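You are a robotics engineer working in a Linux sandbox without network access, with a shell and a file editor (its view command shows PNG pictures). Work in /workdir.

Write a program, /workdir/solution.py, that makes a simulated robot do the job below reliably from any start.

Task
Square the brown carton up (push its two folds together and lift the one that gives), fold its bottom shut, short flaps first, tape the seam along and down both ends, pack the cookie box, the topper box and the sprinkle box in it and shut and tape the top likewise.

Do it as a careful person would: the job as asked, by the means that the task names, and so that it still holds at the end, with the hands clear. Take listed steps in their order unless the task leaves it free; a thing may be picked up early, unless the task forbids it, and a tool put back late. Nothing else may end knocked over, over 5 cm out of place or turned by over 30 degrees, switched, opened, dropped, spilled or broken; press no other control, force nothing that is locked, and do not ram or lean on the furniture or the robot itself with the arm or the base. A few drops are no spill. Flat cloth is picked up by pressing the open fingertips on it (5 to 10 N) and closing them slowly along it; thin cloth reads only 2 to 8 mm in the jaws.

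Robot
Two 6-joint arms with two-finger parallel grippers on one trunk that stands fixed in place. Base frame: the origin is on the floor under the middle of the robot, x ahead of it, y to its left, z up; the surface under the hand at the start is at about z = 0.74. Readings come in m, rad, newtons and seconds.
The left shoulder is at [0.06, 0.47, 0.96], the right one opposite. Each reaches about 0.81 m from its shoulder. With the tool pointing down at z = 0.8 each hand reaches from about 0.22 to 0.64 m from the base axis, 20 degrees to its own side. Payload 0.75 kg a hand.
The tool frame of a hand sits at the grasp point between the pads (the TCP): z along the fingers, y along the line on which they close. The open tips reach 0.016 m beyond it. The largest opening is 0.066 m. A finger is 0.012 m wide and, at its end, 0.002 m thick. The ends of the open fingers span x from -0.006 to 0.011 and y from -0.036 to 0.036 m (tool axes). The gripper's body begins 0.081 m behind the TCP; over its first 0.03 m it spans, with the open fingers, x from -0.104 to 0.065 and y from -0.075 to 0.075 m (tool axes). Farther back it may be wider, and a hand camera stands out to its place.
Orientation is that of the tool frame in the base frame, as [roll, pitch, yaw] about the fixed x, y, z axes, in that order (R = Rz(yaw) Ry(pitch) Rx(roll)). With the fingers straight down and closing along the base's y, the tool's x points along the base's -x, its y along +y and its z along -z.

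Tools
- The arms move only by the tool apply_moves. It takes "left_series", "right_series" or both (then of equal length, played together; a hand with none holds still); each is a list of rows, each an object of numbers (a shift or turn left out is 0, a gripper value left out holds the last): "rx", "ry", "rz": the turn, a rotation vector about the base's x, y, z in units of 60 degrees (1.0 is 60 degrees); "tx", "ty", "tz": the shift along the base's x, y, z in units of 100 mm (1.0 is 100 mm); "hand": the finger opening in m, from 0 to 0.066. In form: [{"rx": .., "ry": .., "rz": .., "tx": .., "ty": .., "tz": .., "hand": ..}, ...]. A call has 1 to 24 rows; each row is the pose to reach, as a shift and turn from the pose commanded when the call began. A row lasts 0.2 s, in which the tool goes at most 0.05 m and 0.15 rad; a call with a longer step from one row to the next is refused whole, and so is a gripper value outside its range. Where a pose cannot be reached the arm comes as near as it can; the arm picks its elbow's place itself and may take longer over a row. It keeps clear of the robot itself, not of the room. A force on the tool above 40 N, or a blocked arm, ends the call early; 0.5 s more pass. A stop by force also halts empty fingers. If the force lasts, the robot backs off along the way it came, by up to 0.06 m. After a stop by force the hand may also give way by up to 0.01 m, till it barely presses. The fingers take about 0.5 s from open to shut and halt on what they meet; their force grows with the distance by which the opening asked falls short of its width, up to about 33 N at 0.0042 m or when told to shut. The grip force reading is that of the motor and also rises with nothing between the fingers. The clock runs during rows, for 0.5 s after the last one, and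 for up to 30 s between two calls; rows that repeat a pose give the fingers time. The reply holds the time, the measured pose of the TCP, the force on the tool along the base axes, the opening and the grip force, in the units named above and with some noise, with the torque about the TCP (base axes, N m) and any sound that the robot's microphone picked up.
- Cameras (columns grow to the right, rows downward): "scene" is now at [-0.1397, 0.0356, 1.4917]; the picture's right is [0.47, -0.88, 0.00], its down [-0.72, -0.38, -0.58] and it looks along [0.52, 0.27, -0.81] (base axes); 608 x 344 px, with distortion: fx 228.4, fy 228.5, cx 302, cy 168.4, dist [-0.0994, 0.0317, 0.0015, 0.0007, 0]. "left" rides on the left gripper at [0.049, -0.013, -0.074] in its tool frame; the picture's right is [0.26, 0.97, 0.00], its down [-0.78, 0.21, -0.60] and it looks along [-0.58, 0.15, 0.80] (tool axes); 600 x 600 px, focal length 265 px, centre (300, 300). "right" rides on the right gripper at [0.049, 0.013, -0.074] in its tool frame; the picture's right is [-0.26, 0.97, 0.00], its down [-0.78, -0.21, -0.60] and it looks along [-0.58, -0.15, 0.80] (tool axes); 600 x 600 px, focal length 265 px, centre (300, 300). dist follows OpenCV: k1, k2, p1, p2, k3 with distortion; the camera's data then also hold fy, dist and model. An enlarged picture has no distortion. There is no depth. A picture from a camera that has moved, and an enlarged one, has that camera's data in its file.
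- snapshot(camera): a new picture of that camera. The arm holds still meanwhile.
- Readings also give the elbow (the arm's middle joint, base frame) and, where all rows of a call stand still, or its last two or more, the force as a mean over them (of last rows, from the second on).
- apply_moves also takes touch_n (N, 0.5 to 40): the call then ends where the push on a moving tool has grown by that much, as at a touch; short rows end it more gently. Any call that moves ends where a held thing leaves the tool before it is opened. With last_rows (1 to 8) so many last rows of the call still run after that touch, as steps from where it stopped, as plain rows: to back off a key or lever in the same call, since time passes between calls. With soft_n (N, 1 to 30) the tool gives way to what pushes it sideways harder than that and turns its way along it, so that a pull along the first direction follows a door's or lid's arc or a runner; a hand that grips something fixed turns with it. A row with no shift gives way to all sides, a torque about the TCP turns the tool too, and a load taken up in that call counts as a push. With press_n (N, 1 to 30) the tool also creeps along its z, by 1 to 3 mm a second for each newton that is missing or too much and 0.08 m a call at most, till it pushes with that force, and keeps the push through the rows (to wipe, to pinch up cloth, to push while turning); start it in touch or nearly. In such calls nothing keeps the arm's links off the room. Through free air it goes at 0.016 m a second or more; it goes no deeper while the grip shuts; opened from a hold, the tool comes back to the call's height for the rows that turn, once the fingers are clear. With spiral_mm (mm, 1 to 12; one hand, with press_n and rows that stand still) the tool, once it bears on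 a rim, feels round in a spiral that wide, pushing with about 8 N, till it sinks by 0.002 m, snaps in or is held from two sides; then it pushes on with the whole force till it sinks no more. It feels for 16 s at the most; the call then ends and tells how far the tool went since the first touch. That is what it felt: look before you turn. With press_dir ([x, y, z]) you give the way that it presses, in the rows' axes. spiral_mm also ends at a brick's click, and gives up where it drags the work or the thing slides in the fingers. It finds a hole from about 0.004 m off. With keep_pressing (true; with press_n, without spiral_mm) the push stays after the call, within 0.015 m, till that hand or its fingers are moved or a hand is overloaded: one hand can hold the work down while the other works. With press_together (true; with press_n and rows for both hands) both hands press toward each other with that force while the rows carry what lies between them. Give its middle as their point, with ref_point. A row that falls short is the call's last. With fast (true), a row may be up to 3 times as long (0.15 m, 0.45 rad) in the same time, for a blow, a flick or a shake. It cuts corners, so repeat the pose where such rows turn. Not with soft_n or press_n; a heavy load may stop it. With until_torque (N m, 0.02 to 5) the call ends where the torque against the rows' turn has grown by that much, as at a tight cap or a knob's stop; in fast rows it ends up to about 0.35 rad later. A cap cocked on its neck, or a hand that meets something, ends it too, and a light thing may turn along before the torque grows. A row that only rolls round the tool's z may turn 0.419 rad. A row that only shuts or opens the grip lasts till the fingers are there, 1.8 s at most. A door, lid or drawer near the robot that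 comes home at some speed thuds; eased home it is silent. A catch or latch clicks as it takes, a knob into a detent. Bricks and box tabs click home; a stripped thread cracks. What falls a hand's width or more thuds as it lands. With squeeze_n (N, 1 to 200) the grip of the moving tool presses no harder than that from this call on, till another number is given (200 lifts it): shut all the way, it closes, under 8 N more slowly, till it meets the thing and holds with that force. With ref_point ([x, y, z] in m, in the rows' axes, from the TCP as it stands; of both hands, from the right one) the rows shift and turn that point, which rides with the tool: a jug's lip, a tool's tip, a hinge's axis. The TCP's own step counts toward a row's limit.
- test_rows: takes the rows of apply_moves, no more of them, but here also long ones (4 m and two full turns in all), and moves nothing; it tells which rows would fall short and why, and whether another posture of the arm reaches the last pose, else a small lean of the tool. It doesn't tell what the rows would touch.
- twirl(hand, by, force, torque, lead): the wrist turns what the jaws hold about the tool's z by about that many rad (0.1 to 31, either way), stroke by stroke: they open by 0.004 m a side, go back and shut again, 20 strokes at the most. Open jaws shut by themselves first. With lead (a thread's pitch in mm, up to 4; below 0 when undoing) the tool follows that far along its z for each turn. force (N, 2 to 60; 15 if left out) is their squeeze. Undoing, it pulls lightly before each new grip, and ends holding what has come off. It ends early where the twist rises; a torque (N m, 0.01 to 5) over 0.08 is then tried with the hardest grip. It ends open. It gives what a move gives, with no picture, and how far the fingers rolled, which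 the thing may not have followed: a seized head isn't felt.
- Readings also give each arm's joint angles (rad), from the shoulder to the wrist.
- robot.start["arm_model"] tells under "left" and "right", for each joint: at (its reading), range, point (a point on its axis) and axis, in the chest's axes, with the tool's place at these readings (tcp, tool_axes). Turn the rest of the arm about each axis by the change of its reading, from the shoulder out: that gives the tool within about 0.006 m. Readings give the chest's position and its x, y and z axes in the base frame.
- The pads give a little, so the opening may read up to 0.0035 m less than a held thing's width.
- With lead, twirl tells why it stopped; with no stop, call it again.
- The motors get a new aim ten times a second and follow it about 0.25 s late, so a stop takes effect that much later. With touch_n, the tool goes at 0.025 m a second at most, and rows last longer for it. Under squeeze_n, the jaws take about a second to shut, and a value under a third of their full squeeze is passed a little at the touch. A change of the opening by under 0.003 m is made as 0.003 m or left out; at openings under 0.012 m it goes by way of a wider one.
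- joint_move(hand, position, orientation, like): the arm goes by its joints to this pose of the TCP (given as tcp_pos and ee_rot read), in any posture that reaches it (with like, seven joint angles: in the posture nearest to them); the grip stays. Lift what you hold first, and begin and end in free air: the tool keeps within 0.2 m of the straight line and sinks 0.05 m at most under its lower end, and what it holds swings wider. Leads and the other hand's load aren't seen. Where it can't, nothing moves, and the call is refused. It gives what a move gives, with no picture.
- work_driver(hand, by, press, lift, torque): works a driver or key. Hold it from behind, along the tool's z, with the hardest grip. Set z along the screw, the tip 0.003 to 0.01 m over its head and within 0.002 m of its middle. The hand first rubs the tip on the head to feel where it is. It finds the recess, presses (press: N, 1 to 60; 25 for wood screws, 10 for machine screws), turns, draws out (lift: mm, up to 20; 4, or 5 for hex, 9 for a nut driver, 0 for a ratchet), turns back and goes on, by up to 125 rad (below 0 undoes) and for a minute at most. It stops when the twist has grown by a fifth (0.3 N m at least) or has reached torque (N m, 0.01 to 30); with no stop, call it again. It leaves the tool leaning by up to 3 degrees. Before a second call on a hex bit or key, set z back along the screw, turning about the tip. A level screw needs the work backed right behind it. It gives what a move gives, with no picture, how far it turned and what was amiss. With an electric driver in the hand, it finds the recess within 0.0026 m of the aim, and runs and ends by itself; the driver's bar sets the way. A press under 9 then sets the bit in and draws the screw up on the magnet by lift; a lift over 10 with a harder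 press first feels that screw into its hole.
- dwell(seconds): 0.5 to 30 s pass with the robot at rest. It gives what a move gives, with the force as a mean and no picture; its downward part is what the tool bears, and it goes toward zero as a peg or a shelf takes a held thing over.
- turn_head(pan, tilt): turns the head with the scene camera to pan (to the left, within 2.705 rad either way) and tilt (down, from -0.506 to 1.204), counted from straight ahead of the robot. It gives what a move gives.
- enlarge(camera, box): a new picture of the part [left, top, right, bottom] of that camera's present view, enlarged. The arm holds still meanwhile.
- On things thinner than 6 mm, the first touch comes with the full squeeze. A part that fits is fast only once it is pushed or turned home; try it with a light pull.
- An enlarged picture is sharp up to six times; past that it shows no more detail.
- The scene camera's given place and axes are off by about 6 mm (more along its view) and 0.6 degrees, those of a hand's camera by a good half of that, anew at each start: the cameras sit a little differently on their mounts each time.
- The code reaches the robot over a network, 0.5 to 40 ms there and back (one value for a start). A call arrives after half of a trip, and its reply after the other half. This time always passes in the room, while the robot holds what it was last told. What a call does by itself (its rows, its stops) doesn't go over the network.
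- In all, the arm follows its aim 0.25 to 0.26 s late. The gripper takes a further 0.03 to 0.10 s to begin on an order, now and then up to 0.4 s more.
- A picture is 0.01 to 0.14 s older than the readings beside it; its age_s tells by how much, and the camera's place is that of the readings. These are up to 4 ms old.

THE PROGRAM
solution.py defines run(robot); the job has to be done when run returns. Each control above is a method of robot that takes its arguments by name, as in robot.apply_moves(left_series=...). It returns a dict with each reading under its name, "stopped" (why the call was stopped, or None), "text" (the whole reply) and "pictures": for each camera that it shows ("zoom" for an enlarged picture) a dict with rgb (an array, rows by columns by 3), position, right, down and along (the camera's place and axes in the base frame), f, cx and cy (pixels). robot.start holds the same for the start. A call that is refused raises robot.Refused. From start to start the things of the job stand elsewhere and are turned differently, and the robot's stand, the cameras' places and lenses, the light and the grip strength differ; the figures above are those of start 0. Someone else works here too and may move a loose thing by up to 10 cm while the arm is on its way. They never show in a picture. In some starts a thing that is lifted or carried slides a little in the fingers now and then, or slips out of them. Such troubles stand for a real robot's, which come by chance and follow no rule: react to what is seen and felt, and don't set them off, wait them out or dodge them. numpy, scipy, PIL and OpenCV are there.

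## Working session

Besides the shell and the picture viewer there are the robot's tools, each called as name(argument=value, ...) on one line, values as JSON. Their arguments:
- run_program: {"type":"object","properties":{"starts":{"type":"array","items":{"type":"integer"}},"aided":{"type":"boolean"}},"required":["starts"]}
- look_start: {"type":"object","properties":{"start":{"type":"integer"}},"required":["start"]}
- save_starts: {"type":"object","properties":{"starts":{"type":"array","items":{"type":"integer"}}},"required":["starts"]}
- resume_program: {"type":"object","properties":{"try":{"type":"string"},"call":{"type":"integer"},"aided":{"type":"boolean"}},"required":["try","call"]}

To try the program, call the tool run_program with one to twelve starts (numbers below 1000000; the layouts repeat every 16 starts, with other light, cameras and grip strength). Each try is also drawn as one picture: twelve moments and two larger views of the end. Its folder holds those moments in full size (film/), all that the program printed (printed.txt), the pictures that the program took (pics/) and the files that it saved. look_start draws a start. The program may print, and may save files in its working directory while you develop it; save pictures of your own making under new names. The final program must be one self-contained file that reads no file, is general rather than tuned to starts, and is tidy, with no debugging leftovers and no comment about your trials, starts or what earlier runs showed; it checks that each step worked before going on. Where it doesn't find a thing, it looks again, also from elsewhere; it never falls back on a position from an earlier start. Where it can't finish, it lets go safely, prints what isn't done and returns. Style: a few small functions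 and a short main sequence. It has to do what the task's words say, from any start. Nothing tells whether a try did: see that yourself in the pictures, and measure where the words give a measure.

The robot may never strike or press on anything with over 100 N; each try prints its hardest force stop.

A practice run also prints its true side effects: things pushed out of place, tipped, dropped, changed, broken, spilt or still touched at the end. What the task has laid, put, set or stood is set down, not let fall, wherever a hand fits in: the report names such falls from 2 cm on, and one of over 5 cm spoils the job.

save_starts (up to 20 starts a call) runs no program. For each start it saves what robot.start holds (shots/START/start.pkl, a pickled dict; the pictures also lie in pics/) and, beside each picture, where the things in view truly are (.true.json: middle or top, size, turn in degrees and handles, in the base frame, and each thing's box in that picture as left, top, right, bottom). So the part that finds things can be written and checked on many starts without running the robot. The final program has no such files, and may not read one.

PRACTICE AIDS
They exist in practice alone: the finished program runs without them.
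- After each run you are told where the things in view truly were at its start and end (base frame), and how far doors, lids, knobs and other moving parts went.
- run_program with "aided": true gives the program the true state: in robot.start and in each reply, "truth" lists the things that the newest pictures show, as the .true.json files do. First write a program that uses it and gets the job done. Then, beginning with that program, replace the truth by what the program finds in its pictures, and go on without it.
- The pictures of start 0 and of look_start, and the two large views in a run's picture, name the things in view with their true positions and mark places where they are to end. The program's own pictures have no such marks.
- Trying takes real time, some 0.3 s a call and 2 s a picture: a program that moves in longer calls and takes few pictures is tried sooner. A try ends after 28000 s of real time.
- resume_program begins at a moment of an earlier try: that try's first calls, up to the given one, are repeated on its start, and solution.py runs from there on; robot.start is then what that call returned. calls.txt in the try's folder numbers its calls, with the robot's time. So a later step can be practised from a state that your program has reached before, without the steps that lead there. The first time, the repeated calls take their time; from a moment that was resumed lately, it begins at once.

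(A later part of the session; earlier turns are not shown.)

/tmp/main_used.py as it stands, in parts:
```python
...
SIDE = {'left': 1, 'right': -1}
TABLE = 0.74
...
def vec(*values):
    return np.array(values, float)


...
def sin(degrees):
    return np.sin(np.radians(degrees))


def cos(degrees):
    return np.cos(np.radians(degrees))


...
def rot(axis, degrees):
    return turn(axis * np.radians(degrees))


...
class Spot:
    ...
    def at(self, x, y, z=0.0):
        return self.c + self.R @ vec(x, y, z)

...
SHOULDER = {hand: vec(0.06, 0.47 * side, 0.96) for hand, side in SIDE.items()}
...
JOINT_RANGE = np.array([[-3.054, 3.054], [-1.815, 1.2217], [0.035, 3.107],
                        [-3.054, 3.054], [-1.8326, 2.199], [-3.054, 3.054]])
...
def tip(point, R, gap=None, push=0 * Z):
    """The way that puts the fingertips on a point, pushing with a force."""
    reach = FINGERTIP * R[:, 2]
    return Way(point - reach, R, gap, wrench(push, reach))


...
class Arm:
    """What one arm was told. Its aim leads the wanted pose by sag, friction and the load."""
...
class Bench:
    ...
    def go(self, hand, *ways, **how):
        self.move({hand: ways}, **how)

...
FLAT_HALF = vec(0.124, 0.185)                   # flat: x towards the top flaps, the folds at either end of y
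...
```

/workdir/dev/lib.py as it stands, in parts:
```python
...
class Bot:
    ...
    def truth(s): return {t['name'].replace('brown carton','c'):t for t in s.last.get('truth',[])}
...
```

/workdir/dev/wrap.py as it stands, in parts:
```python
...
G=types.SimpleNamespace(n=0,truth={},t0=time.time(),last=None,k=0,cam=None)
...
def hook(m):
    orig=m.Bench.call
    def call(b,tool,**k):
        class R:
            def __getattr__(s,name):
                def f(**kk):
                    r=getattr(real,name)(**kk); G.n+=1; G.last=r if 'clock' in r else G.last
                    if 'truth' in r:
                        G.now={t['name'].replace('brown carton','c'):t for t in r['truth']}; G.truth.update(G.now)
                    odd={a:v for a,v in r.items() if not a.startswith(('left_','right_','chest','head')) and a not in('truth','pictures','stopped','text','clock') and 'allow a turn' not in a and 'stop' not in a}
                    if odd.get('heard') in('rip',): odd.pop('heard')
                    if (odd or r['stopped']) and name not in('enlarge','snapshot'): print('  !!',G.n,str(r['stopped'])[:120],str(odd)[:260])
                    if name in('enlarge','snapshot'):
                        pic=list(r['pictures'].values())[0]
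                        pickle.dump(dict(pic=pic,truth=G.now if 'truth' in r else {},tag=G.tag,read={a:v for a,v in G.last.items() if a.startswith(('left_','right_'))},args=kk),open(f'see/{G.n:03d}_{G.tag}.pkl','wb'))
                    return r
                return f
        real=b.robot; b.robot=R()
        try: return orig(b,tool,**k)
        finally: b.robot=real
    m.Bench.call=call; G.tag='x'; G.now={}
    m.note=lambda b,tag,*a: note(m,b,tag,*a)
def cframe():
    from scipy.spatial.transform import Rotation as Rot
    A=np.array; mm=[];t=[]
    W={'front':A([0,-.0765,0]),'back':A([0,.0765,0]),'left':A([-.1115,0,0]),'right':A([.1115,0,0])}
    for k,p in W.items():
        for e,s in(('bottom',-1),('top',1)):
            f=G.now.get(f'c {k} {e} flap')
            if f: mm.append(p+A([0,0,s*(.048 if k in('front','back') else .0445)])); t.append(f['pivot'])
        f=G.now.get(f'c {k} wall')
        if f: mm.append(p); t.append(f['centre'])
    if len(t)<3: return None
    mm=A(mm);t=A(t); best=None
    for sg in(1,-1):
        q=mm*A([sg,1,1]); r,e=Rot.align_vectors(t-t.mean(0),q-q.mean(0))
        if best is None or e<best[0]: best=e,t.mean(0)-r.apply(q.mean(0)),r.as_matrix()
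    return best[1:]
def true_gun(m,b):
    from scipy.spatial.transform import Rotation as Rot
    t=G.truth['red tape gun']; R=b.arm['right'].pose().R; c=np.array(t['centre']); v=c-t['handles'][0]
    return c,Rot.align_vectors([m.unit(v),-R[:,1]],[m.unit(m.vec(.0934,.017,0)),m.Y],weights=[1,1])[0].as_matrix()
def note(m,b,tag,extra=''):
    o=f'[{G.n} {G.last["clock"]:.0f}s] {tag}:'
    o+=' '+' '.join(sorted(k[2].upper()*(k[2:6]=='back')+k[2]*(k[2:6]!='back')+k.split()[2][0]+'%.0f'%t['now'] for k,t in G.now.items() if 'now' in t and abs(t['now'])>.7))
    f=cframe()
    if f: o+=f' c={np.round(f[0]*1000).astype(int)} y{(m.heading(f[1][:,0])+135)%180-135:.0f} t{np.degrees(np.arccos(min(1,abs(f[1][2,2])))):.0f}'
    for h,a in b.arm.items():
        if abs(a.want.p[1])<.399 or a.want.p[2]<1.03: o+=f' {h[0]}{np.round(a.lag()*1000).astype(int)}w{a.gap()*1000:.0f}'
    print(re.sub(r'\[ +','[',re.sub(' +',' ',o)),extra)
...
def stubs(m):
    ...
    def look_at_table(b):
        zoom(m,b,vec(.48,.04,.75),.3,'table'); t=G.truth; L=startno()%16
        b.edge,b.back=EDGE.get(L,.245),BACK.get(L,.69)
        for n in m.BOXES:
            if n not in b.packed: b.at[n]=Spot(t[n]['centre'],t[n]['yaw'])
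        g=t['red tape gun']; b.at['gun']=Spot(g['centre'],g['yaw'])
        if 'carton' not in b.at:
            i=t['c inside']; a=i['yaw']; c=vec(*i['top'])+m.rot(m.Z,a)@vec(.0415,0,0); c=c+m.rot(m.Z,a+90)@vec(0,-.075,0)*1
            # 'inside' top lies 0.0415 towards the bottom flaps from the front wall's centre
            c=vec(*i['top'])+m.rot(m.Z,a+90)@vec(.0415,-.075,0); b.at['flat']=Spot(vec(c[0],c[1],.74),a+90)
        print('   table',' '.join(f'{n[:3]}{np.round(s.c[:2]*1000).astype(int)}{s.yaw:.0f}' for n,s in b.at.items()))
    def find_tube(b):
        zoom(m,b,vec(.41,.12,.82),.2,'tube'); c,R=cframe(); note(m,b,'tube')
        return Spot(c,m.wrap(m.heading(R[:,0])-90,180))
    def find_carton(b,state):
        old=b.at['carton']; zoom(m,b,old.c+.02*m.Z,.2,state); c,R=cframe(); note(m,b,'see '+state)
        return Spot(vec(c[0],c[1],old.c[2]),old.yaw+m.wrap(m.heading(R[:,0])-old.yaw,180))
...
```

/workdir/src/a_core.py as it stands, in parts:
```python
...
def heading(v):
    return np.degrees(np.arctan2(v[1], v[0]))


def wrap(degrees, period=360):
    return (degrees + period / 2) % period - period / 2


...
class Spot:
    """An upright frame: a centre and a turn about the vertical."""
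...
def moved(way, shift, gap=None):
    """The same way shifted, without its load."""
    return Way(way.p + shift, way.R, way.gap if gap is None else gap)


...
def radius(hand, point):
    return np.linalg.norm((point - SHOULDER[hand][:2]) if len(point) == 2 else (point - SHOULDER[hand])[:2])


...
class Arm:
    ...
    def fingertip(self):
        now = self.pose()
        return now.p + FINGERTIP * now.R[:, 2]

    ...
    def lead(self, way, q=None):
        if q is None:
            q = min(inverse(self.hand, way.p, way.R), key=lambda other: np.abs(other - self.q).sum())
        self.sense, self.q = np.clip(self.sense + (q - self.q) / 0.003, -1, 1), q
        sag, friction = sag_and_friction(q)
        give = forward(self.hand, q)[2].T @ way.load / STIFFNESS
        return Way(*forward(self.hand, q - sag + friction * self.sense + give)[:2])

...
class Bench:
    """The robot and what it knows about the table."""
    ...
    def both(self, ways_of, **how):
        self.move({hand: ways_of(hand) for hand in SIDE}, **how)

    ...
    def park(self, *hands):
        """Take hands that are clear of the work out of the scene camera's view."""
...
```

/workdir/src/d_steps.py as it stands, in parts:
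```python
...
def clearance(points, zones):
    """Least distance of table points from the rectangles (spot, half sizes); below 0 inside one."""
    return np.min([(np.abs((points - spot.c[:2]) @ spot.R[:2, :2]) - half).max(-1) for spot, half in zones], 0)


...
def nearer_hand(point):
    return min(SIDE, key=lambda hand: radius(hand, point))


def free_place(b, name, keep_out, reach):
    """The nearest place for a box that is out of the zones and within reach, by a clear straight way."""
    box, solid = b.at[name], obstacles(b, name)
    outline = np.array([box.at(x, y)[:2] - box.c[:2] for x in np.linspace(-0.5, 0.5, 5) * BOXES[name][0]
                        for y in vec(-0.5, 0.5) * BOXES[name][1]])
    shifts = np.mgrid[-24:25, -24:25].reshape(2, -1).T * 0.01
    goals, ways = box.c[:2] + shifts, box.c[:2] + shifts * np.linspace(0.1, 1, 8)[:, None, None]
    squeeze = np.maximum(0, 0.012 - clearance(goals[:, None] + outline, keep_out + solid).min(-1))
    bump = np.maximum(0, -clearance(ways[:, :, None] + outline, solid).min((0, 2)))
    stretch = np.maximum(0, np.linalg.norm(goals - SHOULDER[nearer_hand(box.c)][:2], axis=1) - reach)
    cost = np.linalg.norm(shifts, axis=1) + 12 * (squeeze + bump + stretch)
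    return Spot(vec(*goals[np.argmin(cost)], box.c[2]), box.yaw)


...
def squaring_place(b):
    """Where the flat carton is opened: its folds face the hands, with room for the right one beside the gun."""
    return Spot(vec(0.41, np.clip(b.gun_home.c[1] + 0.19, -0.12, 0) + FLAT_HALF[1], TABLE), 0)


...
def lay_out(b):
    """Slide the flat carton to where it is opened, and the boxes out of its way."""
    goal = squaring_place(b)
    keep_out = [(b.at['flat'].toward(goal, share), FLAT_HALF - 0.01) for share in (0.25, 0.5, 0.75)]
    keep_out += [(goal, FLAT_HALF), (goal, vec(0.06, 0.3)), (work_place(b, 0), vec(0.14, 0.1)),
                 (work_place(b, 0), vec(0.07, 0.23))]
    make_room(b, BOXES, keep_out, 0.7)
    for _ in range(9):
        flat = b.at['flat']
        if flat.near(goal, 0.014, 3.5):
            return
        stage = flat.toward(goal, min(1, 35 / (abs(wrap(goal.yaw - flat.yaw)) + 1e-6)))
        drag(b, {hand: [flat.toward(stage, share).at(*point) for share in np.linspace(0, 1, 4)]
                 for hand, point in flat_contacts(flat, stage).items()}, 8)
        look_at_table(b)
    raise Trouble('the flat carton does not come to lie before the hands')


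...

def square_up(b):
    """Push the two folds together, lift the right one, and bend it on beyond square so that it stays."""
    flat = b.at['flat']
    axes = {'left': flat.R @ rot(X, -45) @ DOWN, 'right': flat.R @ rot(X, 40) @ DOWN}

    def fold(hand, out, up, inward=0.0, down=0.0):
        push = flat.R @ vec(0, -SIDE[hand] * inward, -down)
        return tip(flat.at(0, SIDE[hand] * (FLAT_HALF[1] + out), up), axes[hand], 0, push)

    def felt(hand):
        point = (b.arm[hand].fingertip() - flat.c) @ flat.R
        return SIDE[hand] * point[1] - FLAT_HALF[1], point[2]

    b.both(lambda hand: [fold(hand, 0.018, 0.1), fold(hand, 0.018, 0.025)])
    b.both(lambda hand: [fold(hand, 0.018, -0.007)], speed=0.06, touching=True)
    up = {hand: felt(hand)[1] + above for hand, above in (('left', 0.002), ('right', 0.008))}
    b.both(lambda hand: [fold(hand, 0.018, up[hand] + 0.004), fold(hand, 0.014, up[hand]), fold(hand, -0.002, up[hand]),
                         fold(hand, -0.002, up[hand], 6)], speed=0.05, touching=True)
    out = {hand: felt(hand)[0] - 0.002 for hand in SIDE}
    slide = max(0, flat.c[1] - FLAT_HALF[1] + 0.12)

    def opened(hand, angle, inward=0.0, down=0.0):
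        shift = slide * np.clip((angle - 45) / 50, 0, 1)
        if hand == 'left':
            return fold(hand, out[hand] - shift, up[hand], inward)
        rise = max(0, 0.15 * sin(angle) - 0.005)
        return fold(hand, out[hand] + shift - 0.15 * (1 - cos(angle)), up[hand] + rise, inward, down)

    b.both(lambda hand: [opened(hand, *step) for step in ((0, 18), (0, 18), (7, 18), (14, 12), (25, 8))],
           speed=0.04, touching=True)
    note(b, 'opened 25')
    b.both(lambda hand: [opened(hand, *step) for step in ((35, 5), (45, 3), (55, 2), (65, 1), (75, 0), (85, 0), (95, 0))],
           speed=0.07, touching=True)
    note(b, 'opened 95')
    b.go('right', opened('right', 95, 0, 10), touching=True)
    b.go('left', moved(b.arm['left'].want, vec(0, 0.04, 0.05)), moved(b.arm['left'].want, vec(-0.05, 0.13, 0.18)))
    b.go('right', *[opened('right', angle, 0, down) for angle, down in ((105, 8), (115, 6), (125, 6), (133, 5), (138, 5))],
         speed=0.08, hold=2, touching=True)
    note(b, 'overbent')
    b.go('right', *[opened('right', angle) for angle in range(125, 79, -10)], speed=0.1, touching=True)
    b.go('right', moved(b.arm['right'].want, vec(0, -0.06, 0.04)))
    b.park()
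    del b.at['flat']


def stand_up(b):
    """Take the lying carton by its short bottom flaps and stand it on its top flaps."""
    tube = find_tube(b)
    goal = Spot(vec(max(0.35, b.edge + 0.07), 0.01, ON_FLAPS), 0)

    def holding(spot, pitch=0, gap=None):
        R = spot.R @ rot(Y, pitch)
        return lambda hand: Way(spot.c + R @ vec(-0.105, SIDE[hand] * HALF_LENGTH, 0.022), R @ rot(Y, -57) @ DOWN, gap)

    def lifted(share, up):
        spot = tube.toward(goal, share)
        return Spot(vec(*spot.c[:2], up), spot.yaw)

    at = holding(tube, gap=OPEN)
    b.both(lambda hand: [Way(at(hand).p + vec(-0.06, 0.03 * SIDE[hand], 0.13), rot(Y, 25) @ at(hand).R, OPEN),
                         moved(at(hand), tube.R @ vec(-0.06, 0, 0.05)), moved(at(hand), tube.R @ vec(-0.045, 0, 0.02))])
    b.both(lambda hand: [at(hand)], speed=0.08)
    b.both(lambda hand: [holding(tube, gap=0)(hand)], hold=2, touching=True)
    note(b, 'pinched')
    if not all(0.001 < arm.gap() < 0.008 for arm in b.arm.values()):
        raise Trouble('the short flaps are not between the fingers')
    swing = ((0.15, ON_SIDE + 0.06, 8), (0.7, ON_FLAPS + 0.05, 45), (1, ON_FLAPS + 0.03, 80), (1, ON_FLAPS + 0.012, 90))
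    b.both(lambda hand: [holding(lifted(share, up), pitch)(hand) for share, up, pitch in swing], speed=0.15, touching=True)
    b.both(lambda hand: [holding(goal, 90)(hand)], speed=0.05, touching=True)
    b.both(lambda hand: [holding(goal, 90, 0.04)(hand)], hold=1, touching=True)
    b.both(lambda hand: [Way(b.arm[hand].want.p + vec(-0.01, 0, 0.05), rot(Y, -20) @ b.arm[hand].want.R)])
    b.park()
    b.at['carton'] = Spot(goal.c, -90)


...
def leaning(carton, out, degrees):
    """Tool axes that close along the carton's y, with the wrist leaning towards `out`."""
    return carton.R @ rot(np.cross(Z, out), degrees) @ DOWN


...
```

View /workdir/runs/040_start11/film.png

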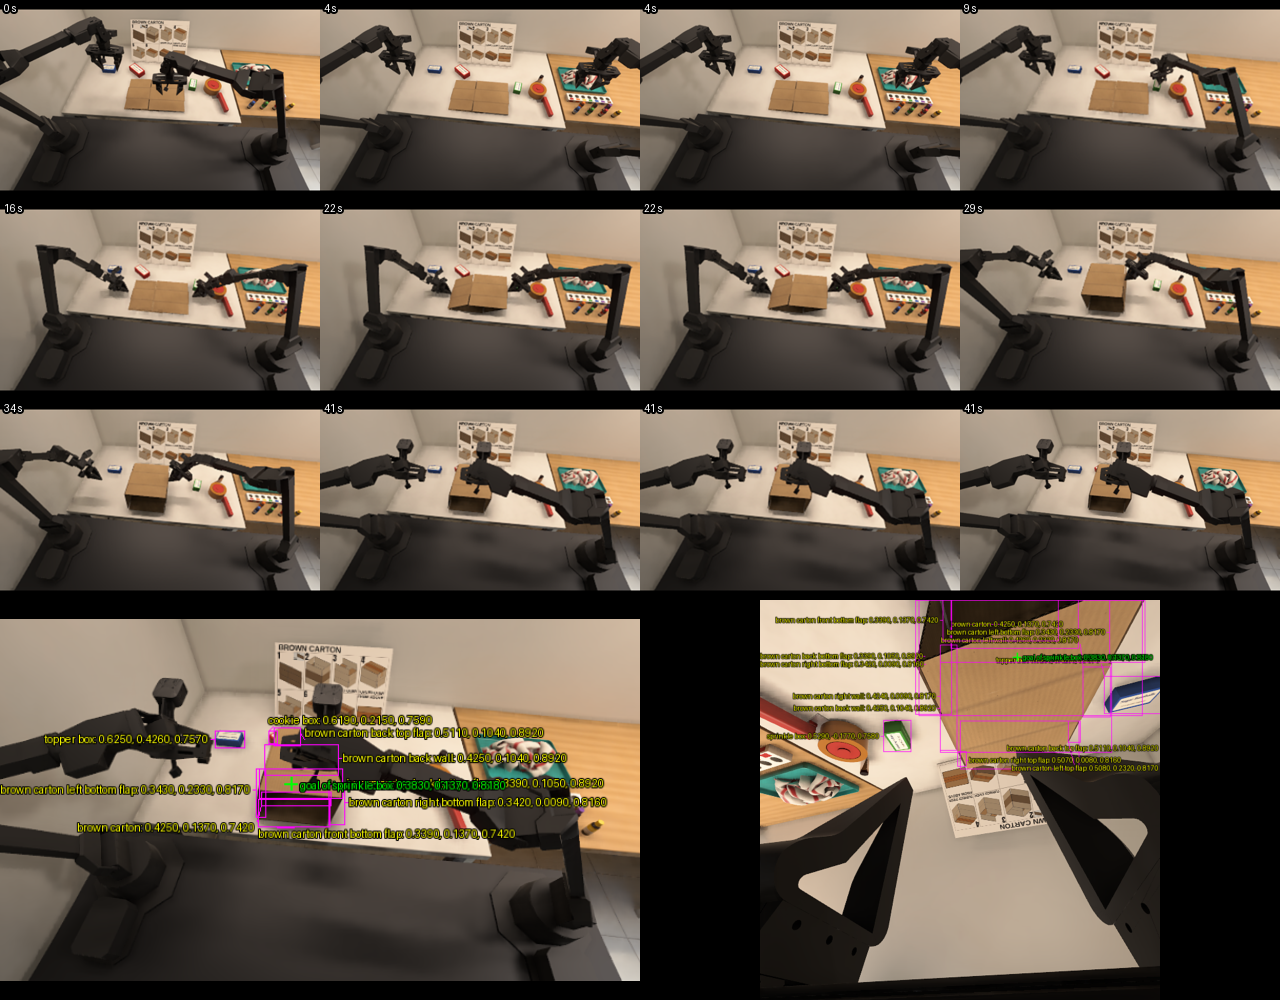

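```bash
cd /workdir
python - <<'E'
import re
def sub(f,a,b):
    s=open(f).read(); assert s.count(a)==1,(a,s.count(a)); open(f,'w').write(s.replace(a,b))
f='dev/wrap.py'; s=open(f).read()
i=s.index('def cframe'); j=s.index('def true_gun')
s=s[:i]+'''def cframe():
    """centre and axes (right->left wall, front->back, bottom->top)"""
    from scipy.spatial.transform import Rotation as Rot
    A=np.array; mm=[];t=[]; N=G.now; th=90
    for k in('left','right','back'):
        if f'c {k} wall' in N: th=N[f'c {k} wall']['now']; th=180-th if k=='back' else th
    d=A([-np.cos(np.radians(th)),np.sin(np.radians(th)),0])
    W={'front':-.0765*d,'back':.0765*d,'left':A([.1115,0,0]),'right':A([-.1115,0,0])}
    for k,p in W.items():
        for e,s in(('bottom',-1),('top',1)):
            f=N.get(f'c {k} {e} flap')
            if f: mm.append(p+A([0,0,s*(.048 if k in('front','back') else .0445)])); t.append(f['pivot'])
        f=N.get(f'c {k} wall')
        if f: mm.append(p); t.append(f['centre'])
    if len(t)<3: return None
    mm=A(mm);t=A(t); r,e=Rot.align_vectors(t-t.mean(0),mm-mm.mean(0))
    return t.mean(0)-r.apply(mm.mean(0)),r.as_matrix(),th
'''+s[j:]
s=s.replace("c,R=cframe(); note(m,b,'tube')\n        return Spot(c,m.wrap(m.heading(R[:,0])-90,180))","c,R,th=cframe(); note(m,b,'tube')\n        return Spot(c,m.wrap(m.heading(R[:,0])-90,180))").replace("c,R=cframe(); note(m,b,'see '","c,R,th=cframe(); note(m,b,'see '")
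s=s.replace("    m.Bench.call=call;","""    lead=m.Arm.lead
    def lead2(a,way,q=None):
        r=lead(a,way,q); q=a.q; w=np.linalg.norm(way.p-m.WRIST*way.R[:,2]-m.SHOULDER[a.hand]); ey=.47-.3059*np.sin(q[1]+.1974)*np.sin(q[0])
        bad='elbow %.3f'%ey if a.hand=='left' and ey>.53 else 'wrist %.3f'%w if w>.585 else 'limit %s'%q if min((q-m.JOINT_RANGE[:,0]).min(),(m.JOINT_RANGE[:,1]-q).min())<.02 else None
        if bad and G.warn!=(G.n,a.hand): G.warn=G.n,a.hand; print('  ??',G.n+1,a.hand,bad,way.p)
        return r
    m.Arm.lead=lead2; G.warn=0
    m.Bench.call=call;""")
s=s.replace("""        print('   table',' '.join(f'{n[:3]}{np.round(s.c[:2]*1000).astype(int)}{s.yaw:.0f}' for n,s in b.at.items()))""","""        L=[f'{n[:3]}{np.round(s.c[:2]*1000).astype(int)}{s.yaw:.0f}' for n,s in b.at.items()]; print('   table',' '.join(x for x in L if x not in getattr(G,'L',[]))); G.L=L""")
open(f,'w').write(s)
f='src/d_steps.py'
sub(f,"""    shifts = np.mgrid""","""    if clearance(box.c[:2] + outline, keep_out).min() > 0 and radius(nearer_hand(box.c), box.c) < reach + 0.01:
        return box
    shifts = np.mgrid""")
sub(f,"vec(0.41, np.clip(b.gun_home.c[1] + 0.19, -0.12, 0) + FLAT_HALF[1], TABLE)","vec(0.41, np.clip(b.gun_home.c[1] + 0.205, -0.12, 0) + FLAT_HALF[1], TABLE)")
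sub(f,"(goal, vec(0.06, 0.3))","(Spot(goal.at(-0.02, 0), 0), vec(0.055, 0.35))")
s=open(f).read(); i=s.index("    def fold(hand, out"); j=s.index("    note(b, 'opened 95')")
s=s[:i]+'''    def fold(hand, out, up, inward=0.0, down=0.0):
        push = flat.R @ vec(0, -SIDE[hand] * inward, -down)
        return tip(flat.at(-0.02, SIDE[hand] * (FLAT_HALF[1] + out), up), axes[hand], 0, push)

    def felt(hand):
        point = (b.arm[hand].fingertip() - flat.c) @ flat.R
        return SIDE[hand] * point[1] - FLAT_HALF[1], point[2]

    b.both(lambda hand: [fold(hand, 0.018, 0.1), fold(hand, 0.018, 0.02)])
    b.both(lambda hand: [fold(hand, 0.018, -0.007)], speed=0.06, touching=True)
    b.both(lambda hand: [fold(hand, 0.018, felt(hand)[1] - 0.001)], touching=True)
    up = {'left': felt('left')[1], 'right': felt('right')[1] + 0.0075}
    groove, stop = up['right'], -felt('left')[0]
    for _ in range(4):
        b.go('right', fold('right', stop + 0.018, up['right'] + 0.003), fold('right', stop + 0.012, up['right']),
             fold('right', stop - 0.002, up['right']), fold('right', stop - 0.002, up['right'], 4), speed=0.06, touching=True)
        miss = felt('right')[1] - groove
        note(b, 'groove', '%.1f gap %.1f' % (miss * 1000, 1000 * (felt('left')[0] + felt('right')[0])))
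        if abs(miss) < 0.0012:
            break
        up['right'] -= 0.8 * miss
    out = {hand: felt(hand)[0] - 0.002 for hand in SIDE}
    slide = max(0, flat.c[1] - FLAT_HALF[1] - out['right'] + 0.12)

    def opened(hand, angle, inward=0.0, down=0.0):
        shift = slide * np.clip((angle - 50) / 45, 0, 1)
        if hand == 'left':
            return fold(hand, out[hand] - shift, up[hand] + 0.012 * np.clip((angle - 35) / 20, 0, 1), inward)
        rise = max(0, 0.15 * sin(angle) - 0.005)
        return fold(hand, out[hand] + shift - 0.15 * (1 - cos(angle)), up[hand] + rise, inward, down)

    b.both(lambda hand: [opened(hand, *step) for step in ((0, 18), (0, 18), (7, 18), (14, 12), (25, 8))],
           speed=0.04, touching=True)
    note(b, 'opened 25')
    b.both(lambda hand: [opened(hand, *step) for step in ((35, 5), (45, 3), (55, 2), (65, 1), (75, 0), (85, 0), (95, 0))],
           speed=0.07, touching=True)
'''+s[j:]
open(f,'w').write(s)
sub(f,"vec(-0.06, 0.03 * SIDE[hand], 0.13), rot(Y, 25)","vec(-0.03, 0, 0.13), rot(Y, 20)")
sub(f,"vec(-0.05, 0.13, 0.18)","vec(-0.02, 0.08, 0.18)")
E
```

```text
(no output)
```

run_program(starts=[11,10,13], aided=true)

```text
start 11: the program ran to its end; ended at 34 s after 20 calls; force stops 0; side effects: none; picture: runs/041_start11/film.png
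truly, at the start (base frame, m): cookie box middle [0.619, 0.215, 0.759], turned -132.0 degrees; brown carton inside top [0.381, 0.14, 0.818], turned -90.0 degrees; topper box middle [0.625, 0.426, 0.757], turned 88.0 degrees; sprinkle box middle [0.505, -0.179, 0.758], turned 169.0 degrees; brown carton back bottom flap middle [0.337, -0.01, 0.751], turned to 0.0 degrees (shut 90.0, open 0.0); brown carton back wall middle [0.423, -0.01, 0.751], turned to 178.0 degrees (shut 90.0, open 0.0); brown carton front bottom flap middle [0.337, 0.14, 0.742], turned to 0.0 degrees (shut 90.0, open 0.0); brown carton left bottom flap middle [0.341, 0.175, 0.748], turned to 0.0 degrees (shut 90.0, open 0.0); brown carton back top flap middle [0.509, -0.01, 0.751], turned to 0.0 degrees (shut 90.0, open 0.0); brown carton left wall middle [0.423, 0.175, 0.748], turned to 2.0 degrees (shut 90.0, open 0.0); brown carton front top flap middle [0.509, 0.14, 0.742], turned to 0.0 degrees (shut 90.0, open 0.0); brown carton left top flap middle [0.505, 0.175, 0.748], turned to 0.0 degrees (shut 90.0, open 0.0); red tape gun middle [0.452, -0.321, 0.769], turned 10.0 degrees
truly, at the end (base frame, m): brown carton middle [0.419, 0.139, 0.742], turned -87.0 degrees; cookie box middle [0.619, 0.215, 0.759], turned -132.0 degrees; brown carton inside top [0.377, 0.136, 0.818], turned -87.0 degrees; topper box middle [0.625, 0.426, 0.757], turned 88.0 degrees; sprinkle box middle [0.505, -0.179, 0.758], turned 169.0 degrees; brown carton right bottom flap middle [0.348, -0.051, 0.744], turned to 0.1 degrees (shut 90.0, open 0.0); brown carton left bottom flap middle [0.335, 0.169, 0.748], turned to 0.0 degrees (shut 90.0, open 0.0); brown carton back bottom flap middle [0.342, -0.016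, 0.751], turned to 0.1 degrees (shut 90.0, open 0.0); brown carton front bottom flap middle [0.333, 0.134, 0.742], turned to 0.1 degrees (shut 90.0, open 0.0); brown carton back wall middle [0.428, -0.011, 0.751], turned to 178.0 degrees (shut 90.0, open 0.0); brown carton left wall middle [0.417, 0.174, 0.748], turned to 2.0 degrees (shut 90.0, open 0.0); brown carton back top flap middle [0.514, -0.006, 0.751], turned to 0.0 degrees (shut 90.0, open 0.0); brown carton left top flap middle [0.499, 0.179, 0.748], turned to 0.0 degrees (shut 90.0, open 0.0); brown carton front top flap middle [0.505, 0.144, 0.742], turned to 0.1 degrees (shut 90.0, open 0.0); red tape gun middle [0.452, -0.321, 0.769], turned 10.0 degrees
truly, parts that move: brown carton back bottom flap turns from 90 (shut) to 0 (open) degrees: 0 at the start, 0 to 0.1 on the way, 0.1 at the end; brown carton back wall turns from 90 (shut) to 0 (open) degrees: 178 at the start, 178 to 178 on the way, 178 at the end; brown carton front bottom flap turns from 90 (shut) to 0 (open) degrees: 0 at the start, 0 to 0.1 on the way, 0.1 at the end; brown carton left bottom flap turns from 90 (shut) to 0 (open) degrees: 0 at the start, 0 to 0 on the way, 0 at the end; brown carton back top flap turns from 90 (shut) to 0 (open) degrees: 0 at the start, 0 to 0 on the way, 0 at the end; brown carton left wall turns from 90 (shut) to 0 (open) degrees: 2 at the start, 2 to 2 on the way, 2 at the end; brown carton front top flap turns from 90 (shut) to 0 (open) degrees: 0 at the start, 0 to 0.1 on the way, 0.1 at the end; brown carton left top flap turns from 90 (shut) to 0 (open) degrees: 0 at the start, 0 to 0 on the way, 0 at the end
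== survey call 0 t=0 rt=0
   table coo[619 215]-132 top[625 426]88 spr[ 505 -179]169 gun[ 452 -321]10 fla[422  65]0
== lay_out call 4 t=4 rt=6
== square call 4 t=4 rt=6
[8 10s] groove: Bw178 lw2 c=[425 85 748] y-91 t90 l[-1 -2 -1]w0 r[-3 0 -3]w0 2.9 gap -0.7
[9 12s] groove: Bw178 lw2 c=[425 85 748] y-91 t90 l[-1 -3 -1]w0 r[-3 2 -2]w0 0.1 gap 1.3
[10 16s] opened 25: Bw178 lw2 c=[424 64 748] y-87 t90 l[9 13 -4]w0 r[10 -16 -9]w0 
[11 19s] opened 95: Bw178 lw2 c=[424 64 748] y-87 t90 l[-3 -1 -2]w0 r[0 0 -4]w0 
  ?? 14 right wrist 0.586 [0.402 0.131 0.851]
[14 24s] overbent: Bw178 lw2 c=[424 64 748] y-87 t90 l[0 -2 0]w0 r[1 4 9]w0 
== stand call 17 t=30 rt=46
[18 30s] tube: lw2 c=[424 63 737] y-86 t90 
  !! 19 None {'left hand out of reach, approached as far as the arm can': "row 13 (row 13: the arm would meet the robot's body; short by 0.026 m and 0.105 rad)", 'right hand out of reach, approached as far as the arm can': "row 13 (row 13: the arm would meet the robot's bo
FAILED stand Trouble('left hand out of reach, approached as far as the arm can') ['stand_up:477', 'both:249', 'move:239', 'call:30']
[19 34s] fail: Bw178 lw2 c=[424 64 747] y-87 t89 l[0 0 0]w66 r[0 0 0]w66

start 10: the program ran to its end; ended at 59 s after 35 calls; force stops 0; side effects: none; picture: runs/041_start10/film.png
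truly, at the start (base frame, m): brown carton middle [0.392, 0.167, 0.742], turned 1.0 degrees; cookie box middle [0.548, 0.383, 0.759], turned -126.0 degrees; brown carton inside top [0.392, 0.125, 0.818], turned 1.0 degrees; topper box middle [0.391, 0.394, 0.757], turned -60.0 degrees; sprinkle box middle [0.55, -0.141, 0.758], turned 77.0 degrees; brown carton left bottom flap middle [0.357, 0.084, 0.748], turned to 0.0 degrees (shut 90.0, open 0.0); brown carton front bottom flap middle [0.392, 0.081, 0.742], turned to 0.1 degrees (shut 90.0, open 0.0); brown carton left wall middle [0.357, 0.167, 0.748], turned to 2.0 degrees (shut 90.0, open 0.0); brown carton left top flap middle [0.356, 0.249, 0.748], turned to 0.0 degrees (shut 90.0, open 0.0); brown carton front top flap middle [0.391, 0.253, 0.742], turned to 0.0 degrees (shut 90.0, open 0.0); brown carton back bottom flap middle [0.542, 0.082, 0.751], turned to 0.0 degrees (shut 90.0, open 0.0); brown carton back top flap middle [0.541, 0.255, 0.751], turned to 0.0 degrees (shut 90.0, open 0.0); brown carton back wall middle [0.542, 0.168, 0.751], turned to 178.0 degrees (shut 90.0, open 0.0); red tape gun middle [0.445, -0.319, 0.769], turned 0.0 degrees
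truly, at the end (base frame, m): brown carton middle [0.44, 0.177, 0.742], turned -78.0 degrees; cookie box middle [0.548, 0.383, 0.759], turned -126.0 degrees; brown carton inside top [0.399, 0.168, 0.819], turned -78.0 degrees; topper box middle [0.395, 0.491, 0.757], turned -60.0 degrees; sprinkle box middle [0.548, -0.151, 0.758], turned 87.0 degrees; brown carton left wall middle [0.433, 0.211, 0.749], turned to 2.0 degrees (shut 90.0, open 0.0); brown carton left bottom flap middle [0.352, 0.194, 0.749], turned to -0.6 degrees (shut 90.0, open 0.0); brown carton left top flap middle [0.514, 0.228, 0.749], turned to -0.5 degrees (shut 90.0, open 0.0); brown carton front bottom flap middle [0.356, 0.159, 0.743], turned to 0.8 degrees (shut 90.0, open 0.0); brown carton front top flap middle [0.525, 0.194, 0.743], turned to 0.7 degrees (shut 90.0, open 0.0); brown carton back wall middle [0.471, 0.03, 0.752], turned to 178.0 degrees (shut 90.0, open 0.0); brown carton back bottom flap middle [0.386, 0.012, 0.751], turned to 0.6 degrees (shut 90.0, open 0.0); brown carton back top flap middle [0.555, 0.048, 0.751], turned to 0.4 degrees (shut 90.0, open 0.0); red tape gun middle [0.445, -0.319, 0.769], turned 0.0 degrees; carton leaflet middle [0.786, 0.121, 0.873], turned -87.0 degrees
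truly, parts that move: brown carton left bottom flap turns from 90 (shut) to 0 (open) degrees: 0 at the start, -0.7 to 0.4 on the way, -0.6 at the end; brown carton front bottom flap turns from 90 (shut) to 0 (open) degrees: 0.1 at the start, -0.1 to 0.9 on the way, 0.8 at the end; brown carton left wall turns from 90 (shut) to 0 (open) degrees: 2 at the start, 2 to 2 on the way, 2 at the end; brown carton left top flap turns from 90 (shut) to 0 (open) degrees: 0 at the start, -0.6 to 0.4 on the way, -0.5 at the end; brown carton front top flap turns from 90 (shut) to 0 (open) degrees: 0 at the start, -0.1 to 0.9 on the way, 0.7 at the end; brown carton back bottom flap turns from 90 (shut) to 0 (open) degrees: 0 at the start, 0 to 0.6 on the way, 0.6 at the end; brown carton back top flap turns from 90 (shut) to 0 (open) degrees: 0 at the start, -0.3 to 0.4 on the way, 0.4 at the end; brown carton back wall turns from 90 (shut) to 0 (open) degrees: 178 at the start, 178 to 178 on the way, 178 at the end
== survey call 0 t=0 rt=0
   table coo[548 383]-126 top[391 394]-60 spr[ 550 -141]77 gun[ 445 -319]0 fla[466 168]91
== lay_out call 4 t=4 rt=7
   table top[395 491]-60
   table fla[467 142]66
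   table fla[440  94]31
   table spr[ 548 -151]87 fla[422  66]2
== square call 28 t=46 rt=73
[32 52s] groove: Bw178 lw2 c=[423 85 749] y-89 t90 l[-1 -2 -2]w0 r[-6 2 -1]w0 0.5 gap 0.8
[33 56s] opened 25: Bw178 lw2 c=[426 89 778] y-87 t89 l[1 -3 0]w0 r[-13 10 -2]w0 
  !! 34 stopped in row 12 (right hand): the arm was blocked (hand on something outside); the commanded pose is now the measured  {}
FAILED square Trouble('stopped in row 12 (right hand): the arm was blocked (hand on something outside); the commanded pose is now the measured one') ['square_up:449', 'both:249', 'move:239', 'call:30']
[34 59s] fail: Bw178 fb1 ft1 lw2 c=[455 103 754] y-78 t87 l[0 0 0]w0 r[0 0 0]w0

start 13: the program ran to its end; ended at 57 s after 32 calls; force stops 0; side effects: none; picture: runs/041_start13/film.png
truly, at the start (base frame, m): brown carton middle [0.324, 0.243, 0.742], turned -80.0 degrees; cookie box middle [0.449, 0.414, 0.759], turned 170.0 degrees; brown carton inside top [0.282, 0.236, 0.818], turned -80.0 degrees; topper box middle [0.596, 0.278, 0.757], turned 12.0 degrees; sprinkle box middle [0.572, -0.066, 0.758], turned -8.0 degrees; brown carton back bottom flap middle [0.265, 0.08, 0.751], turned to 0.0 degrees (shut 90.0, open 0.0); brown carton back wall middle [0.35, 0.096, 0.751], turned to 178.0 degrees (shut 90.0, open 0.0); brown carton left top flap middle [0.399, 0.292, 0.748], turned to 0.0 degrees (shut 90.0, open 0.0); brown carton back top flap middle [0.435, 0.111, 0.751], turned to 0.0 degrees (shut 90.0, open 0.0); brown carton left wall middle [0.317, 0.278, 0.748], turned to 2.0 degrees (shut 90.0, open 0.0); brown carton left bottom flap middle [0.236, 0.263, 0.748], turned to 0.0 degrees (shut 90.0, open 0.0); brown carton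 front top flap middle [0.409, 0.258, 0.742], turned to 0.0 degrees (shut 90.0, open 0.0); red tape gun middle [0.412, -0.208, 0.769], turned 0.0 degrees; brown carton front bottom flap middle [0.239, 0.228, 0.742], turned to 0.0 degrees (shut 90.0, open 0.0)
truly, at the end (base frame, m): brown carton middle [0.417, 0.249, 0.742], turned -90.0 degrees; cookie box middle [0.522, 0.411, 0.759], turned 170.0 degrees; brown carton inside top [0.375, 0.249, 0.818], turned -90.0 degrees; topper box middle [0.597, 0.278, 0.757], turned 11.0 degrees; sprinkle box middle [0.572, -0.066, 0.758], turned -8.0 degrees; brown carton back bottom flap middle [0.331, 0.099, 0.751], turned to 0.4 degrees (shut 90.0, open 0.0); brown carton right bottom flap middle [0.335, 0.064, 0.744], turned to 0.0 degrees (shut 90.0, open 0.0); brown carton left bottom flap middle [0.335, 0.284, 0.748], turned to 0.0 degrees (shut 90.0, open 0.0); brown carton front bottom flap middle [0.331, 0.249, 0.742], turned to 0.1 degrees (shut 90.0, open 0.0); brown carton back wall middle [0.417, 0.099, 0.751], turned to 178.0 degrees (shut 90.0, open 0.0); brown carton left wall middle [0.417, 0.284, 0.748], turned to 2.0 degrees (shut 90.0, open 0.0); brown carton back top flap middle [0.504, 0.099, 0.751], turned to 0.0 degrees (shut 90.0, open 0.0); brown carton left top flap middle [0.5, 0.284, 0.748], turned to 0.0 degrees (shut 90.0, open 0.0); brown carton front top flap middle [0.504, 0.249, 0.742], turned to 0.0 degrees (shut 90.0, open 0.0); red tape gun middle [0.412, -0.208, 0.769], turned 0.0 degrees
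truly, parts that move: brown carton back bottom flap turns from 90 (shut) to 0 (open) degrees: 0 at the start, 0 to 0.6 on the way, 0.4 at the end; brown carton back wall turns from 90 (shut) to 0 (open) degrees: 178 at the start, 178 to 178 on the way, 178 at the end; brown carton left top flap turns from 90 (shut) to 0 (open) degrees: 0 at the start, 0 to 0 on the way, 0 at the end; brown carton back top flap turns from 90 (shut) to 0 (open) degrees: 0 at the start, 0 to 0 on the way, 0 at the end; brown carton left wall turns from 90 (shut) to 0 (open) degrees: 2 at the start, 2 to 2 on the way, 2 at the end; brown carton left bottom flap turns from 90 (shut) to 0 (open) degrees: 0 at the start, 0 to 0 on the way, 0 at the end; brown carton front top flap turns from 90 (shut) to 0 (open) degrees: 0 at the start, 0 to 0 on the way, 0 at the end; brown carton front bottom flap turns from 90 (shut) to 0 (open) degrees: 0 at the start, 0 to 0.1 on the way, 0.1 at the end
== survey call 0 t=0 rt=0
   table coo[449 414]170 top[596 278]12 spr[572 -66]-8 gun[ 412 -208]0 fla[336 169]10
== lay_out call 4 t=4 rt=5
   table coo[522 411]170
   table fla[417 182]-1
== square call 16 t=25 rt=37
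[20 32s] groove: Bw178 lw2 c=[417 187 748] y-92 t90 l[1 -2 -1]w0 r[4 -8 -4]w0 3.9 gap -9.6
[21 34s] groove: Bw178 lw2 c=[418 192 749] y-92 t90 l[1 -1 -1]w0 r[5 -7 -4]w0 1.1 gap -9.1
[22 37s] opened 25: Bw178 lw2 c=[417 174 748] y-90 t90 l[8 16 -3]w0 r[19 -17 -8]w0 
[23 41s] opened 95: Bw178 lw2 c=[417 174 748] y-90 t90 l[-1 -1 -1]w0 r[4 2 3]w0 
[26 47s] overbent: Bw178 lw2 c=[417 174 748] y-90 t90 l[0 0 0]w0 r[3 5 11]w0 
== stand call 29 t=53 rt=75
[30 53s] tube: lw2 c=[417 173 738] y-90 t90 
  ?? 31 left limit [ 1.439  0.373  2.695 -1.655  0.987  3.054] [0.252 0.284 0.81 ]
  !! 31 None {'left hand out of reach, approached as far as the arm can': "row 16 (row 16: the arm would meet the robot's body; short by 0.027 m and 0.105 rad)", 'right hand out of reach, approached as far as the arm can': "row 16 (row 16: the arm would meet the robot's bo
FAILED stand Trouble('left hand out of reach, approached as far as the arm can') ['stand_up:477', 'both:249', 'move:239', 'call:30']
[31 57s] fail: Bw178 lw2 c=[417 174 748] y-90 t90 l[0 0 0]w66 r[0 0 0]w66
```

```bash
cd /workdir
cat > dev/ed.py <<'E'
def sub(f,a,b):
    f='/workdir/'+f; s=open(f).read(); assert s.count(a)==1,(a,s.count(a)); open(f,'w').write(s.replace(a,b))
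def cut(f,a,b,new):
    """replace from the start of a up to (not including) b"""
    f='/workdir/'+f; s=open(f).read(); assert s.count(a)==1,(a,s.count(a)); i=s.index(a); j=s.index(b,i+1) if b else len(s); open(f,'w').write(s[:i]+new+s[j:])
E
cd dev; python - <<'E'
from ed import *
cut('src/d_steps.py','def square_up','def stand_up','''def square_up(b):
    """Push the two folds together, lift the right one, and bend it on beyond square so that it stays."""
    flat = b.at['flat']

    def fold(hand, out, up, angle=0, inward=0.0, down=0.0):
        lean = np.interp(angle, (35, 95, 135), {'left': (36, 50, 50), 'right': (4, 38, 48)}[hand])
        return tip(flat.at(-0.02, SIDE[hand] * (FLAT_HALF[1] + out), up), leaning(flat, SIDE[hand] * Y, lean), 0,
                   flat.R @ vec(0, -SIDE[hand] * inward, -down))

    def felt(hand):
        point = (b.arm[hand].fingertip() - flat.c) @ flat.R
        return SIDE[hand] * point[1] - FLAT_HALF[1], point[2]

    b.both(lambda hand: [fold(hand, 0.02, 0.1), fold(hand, 0.02, 0.02)])
    b.both(lambda hand: [fold(hand, 0.02, -0.007)], speed=0.06, touching=True)
    b.both(lambda hand: [fold(hand, 0.02, felt(hand)[1] - 0.001)], touching=True)
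    up, stop = {'left': felt('left')[1] - 0.001, 'right': felt('right')[1] + 0.004}, -felt('left')[0]
    b.go('right', fold('right', 0.02, up['right'] + 0.001), fold('right', stop, up['right']),
         fold('right', stop, up['right'], 0, 4), speed=0.06, touching=True)
    note(b, 'edge', 'up %.1f %.1f gap %.1f' % (up['left'] * 1000, up['right'] * 1000, 1000 * (felt('left')[0] + felt('right')[0])))
    out = {hand: felt(hand)[0] - 0.001 for hand in SIDE}
    slide = max(0, flat.c[1] - FLAT_HALF[1] - out['right'] + 0.12)

    def opened(hand, angle, inward=0.0, down=0.0):
        shift = slide * np.clip((angle - 50) / 45, 0, 1)
        if hand == 'left':
            return fold(hand, out[hand] - shift, up[hand] + np.interp(angle, (35, 55), (0, 0.012)), angle, inward)
        rise = max(0, 0.15 * sin(angle) - 0.005)
        return fold(hand, out[hand] + shift - 0.15 * (1 - cos(angle)), up[hand] + rise, angle, inward, down)

    b.both(lambda hand: [opened(hand, *step) for step in ((0, 18), (0, 18), (7, 18))], speed=0.04, touching=True)
    note(b, 'opened 7')
    b.both(lambda hand: [opened(hand, *step) for step in ((14, 12), (25, 8))], speed=0.04, touching=True)
    note(b, 'opened 25')
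    b.both(lambda hand: [opened(hand, *step) for step in ((35, 6), (45, 4), (55, 3), (65, 3))], speed=0.07, touching=True)
    note(b, 'opened 65')
    b.both(lambda hand: [opened(hand, angle, 3, 2) for angle in range(75, 116, 10)], speed=0.07, touching=True)
    note(b, 'opened 115')
    b.go('right', opened('right', 115, 2, 5), touching=True)
    b.go('left', moved(b.arm['left'].want, vec(0, 0.05, 0.04)), moved(b.arm['left'].want, vec(0, 0.09, 0.17)))
    b.go('right', *[opened('right', angle, 1, 5) for angle in (125, 133, 138)], speed=0.08, hold=8, touching=True)
    note(b, 'overbent')
    b.go('right', *[opened('right', angle) for angle in range(125, 79, -10)], speed=0.1, touching=True)
    b.go('right', moved(b.arm['right'].want, vec(0, -0.06, 0.04)))
    b.park()
    del b.at['flat']


''')
E
```

```text
(no output)
```

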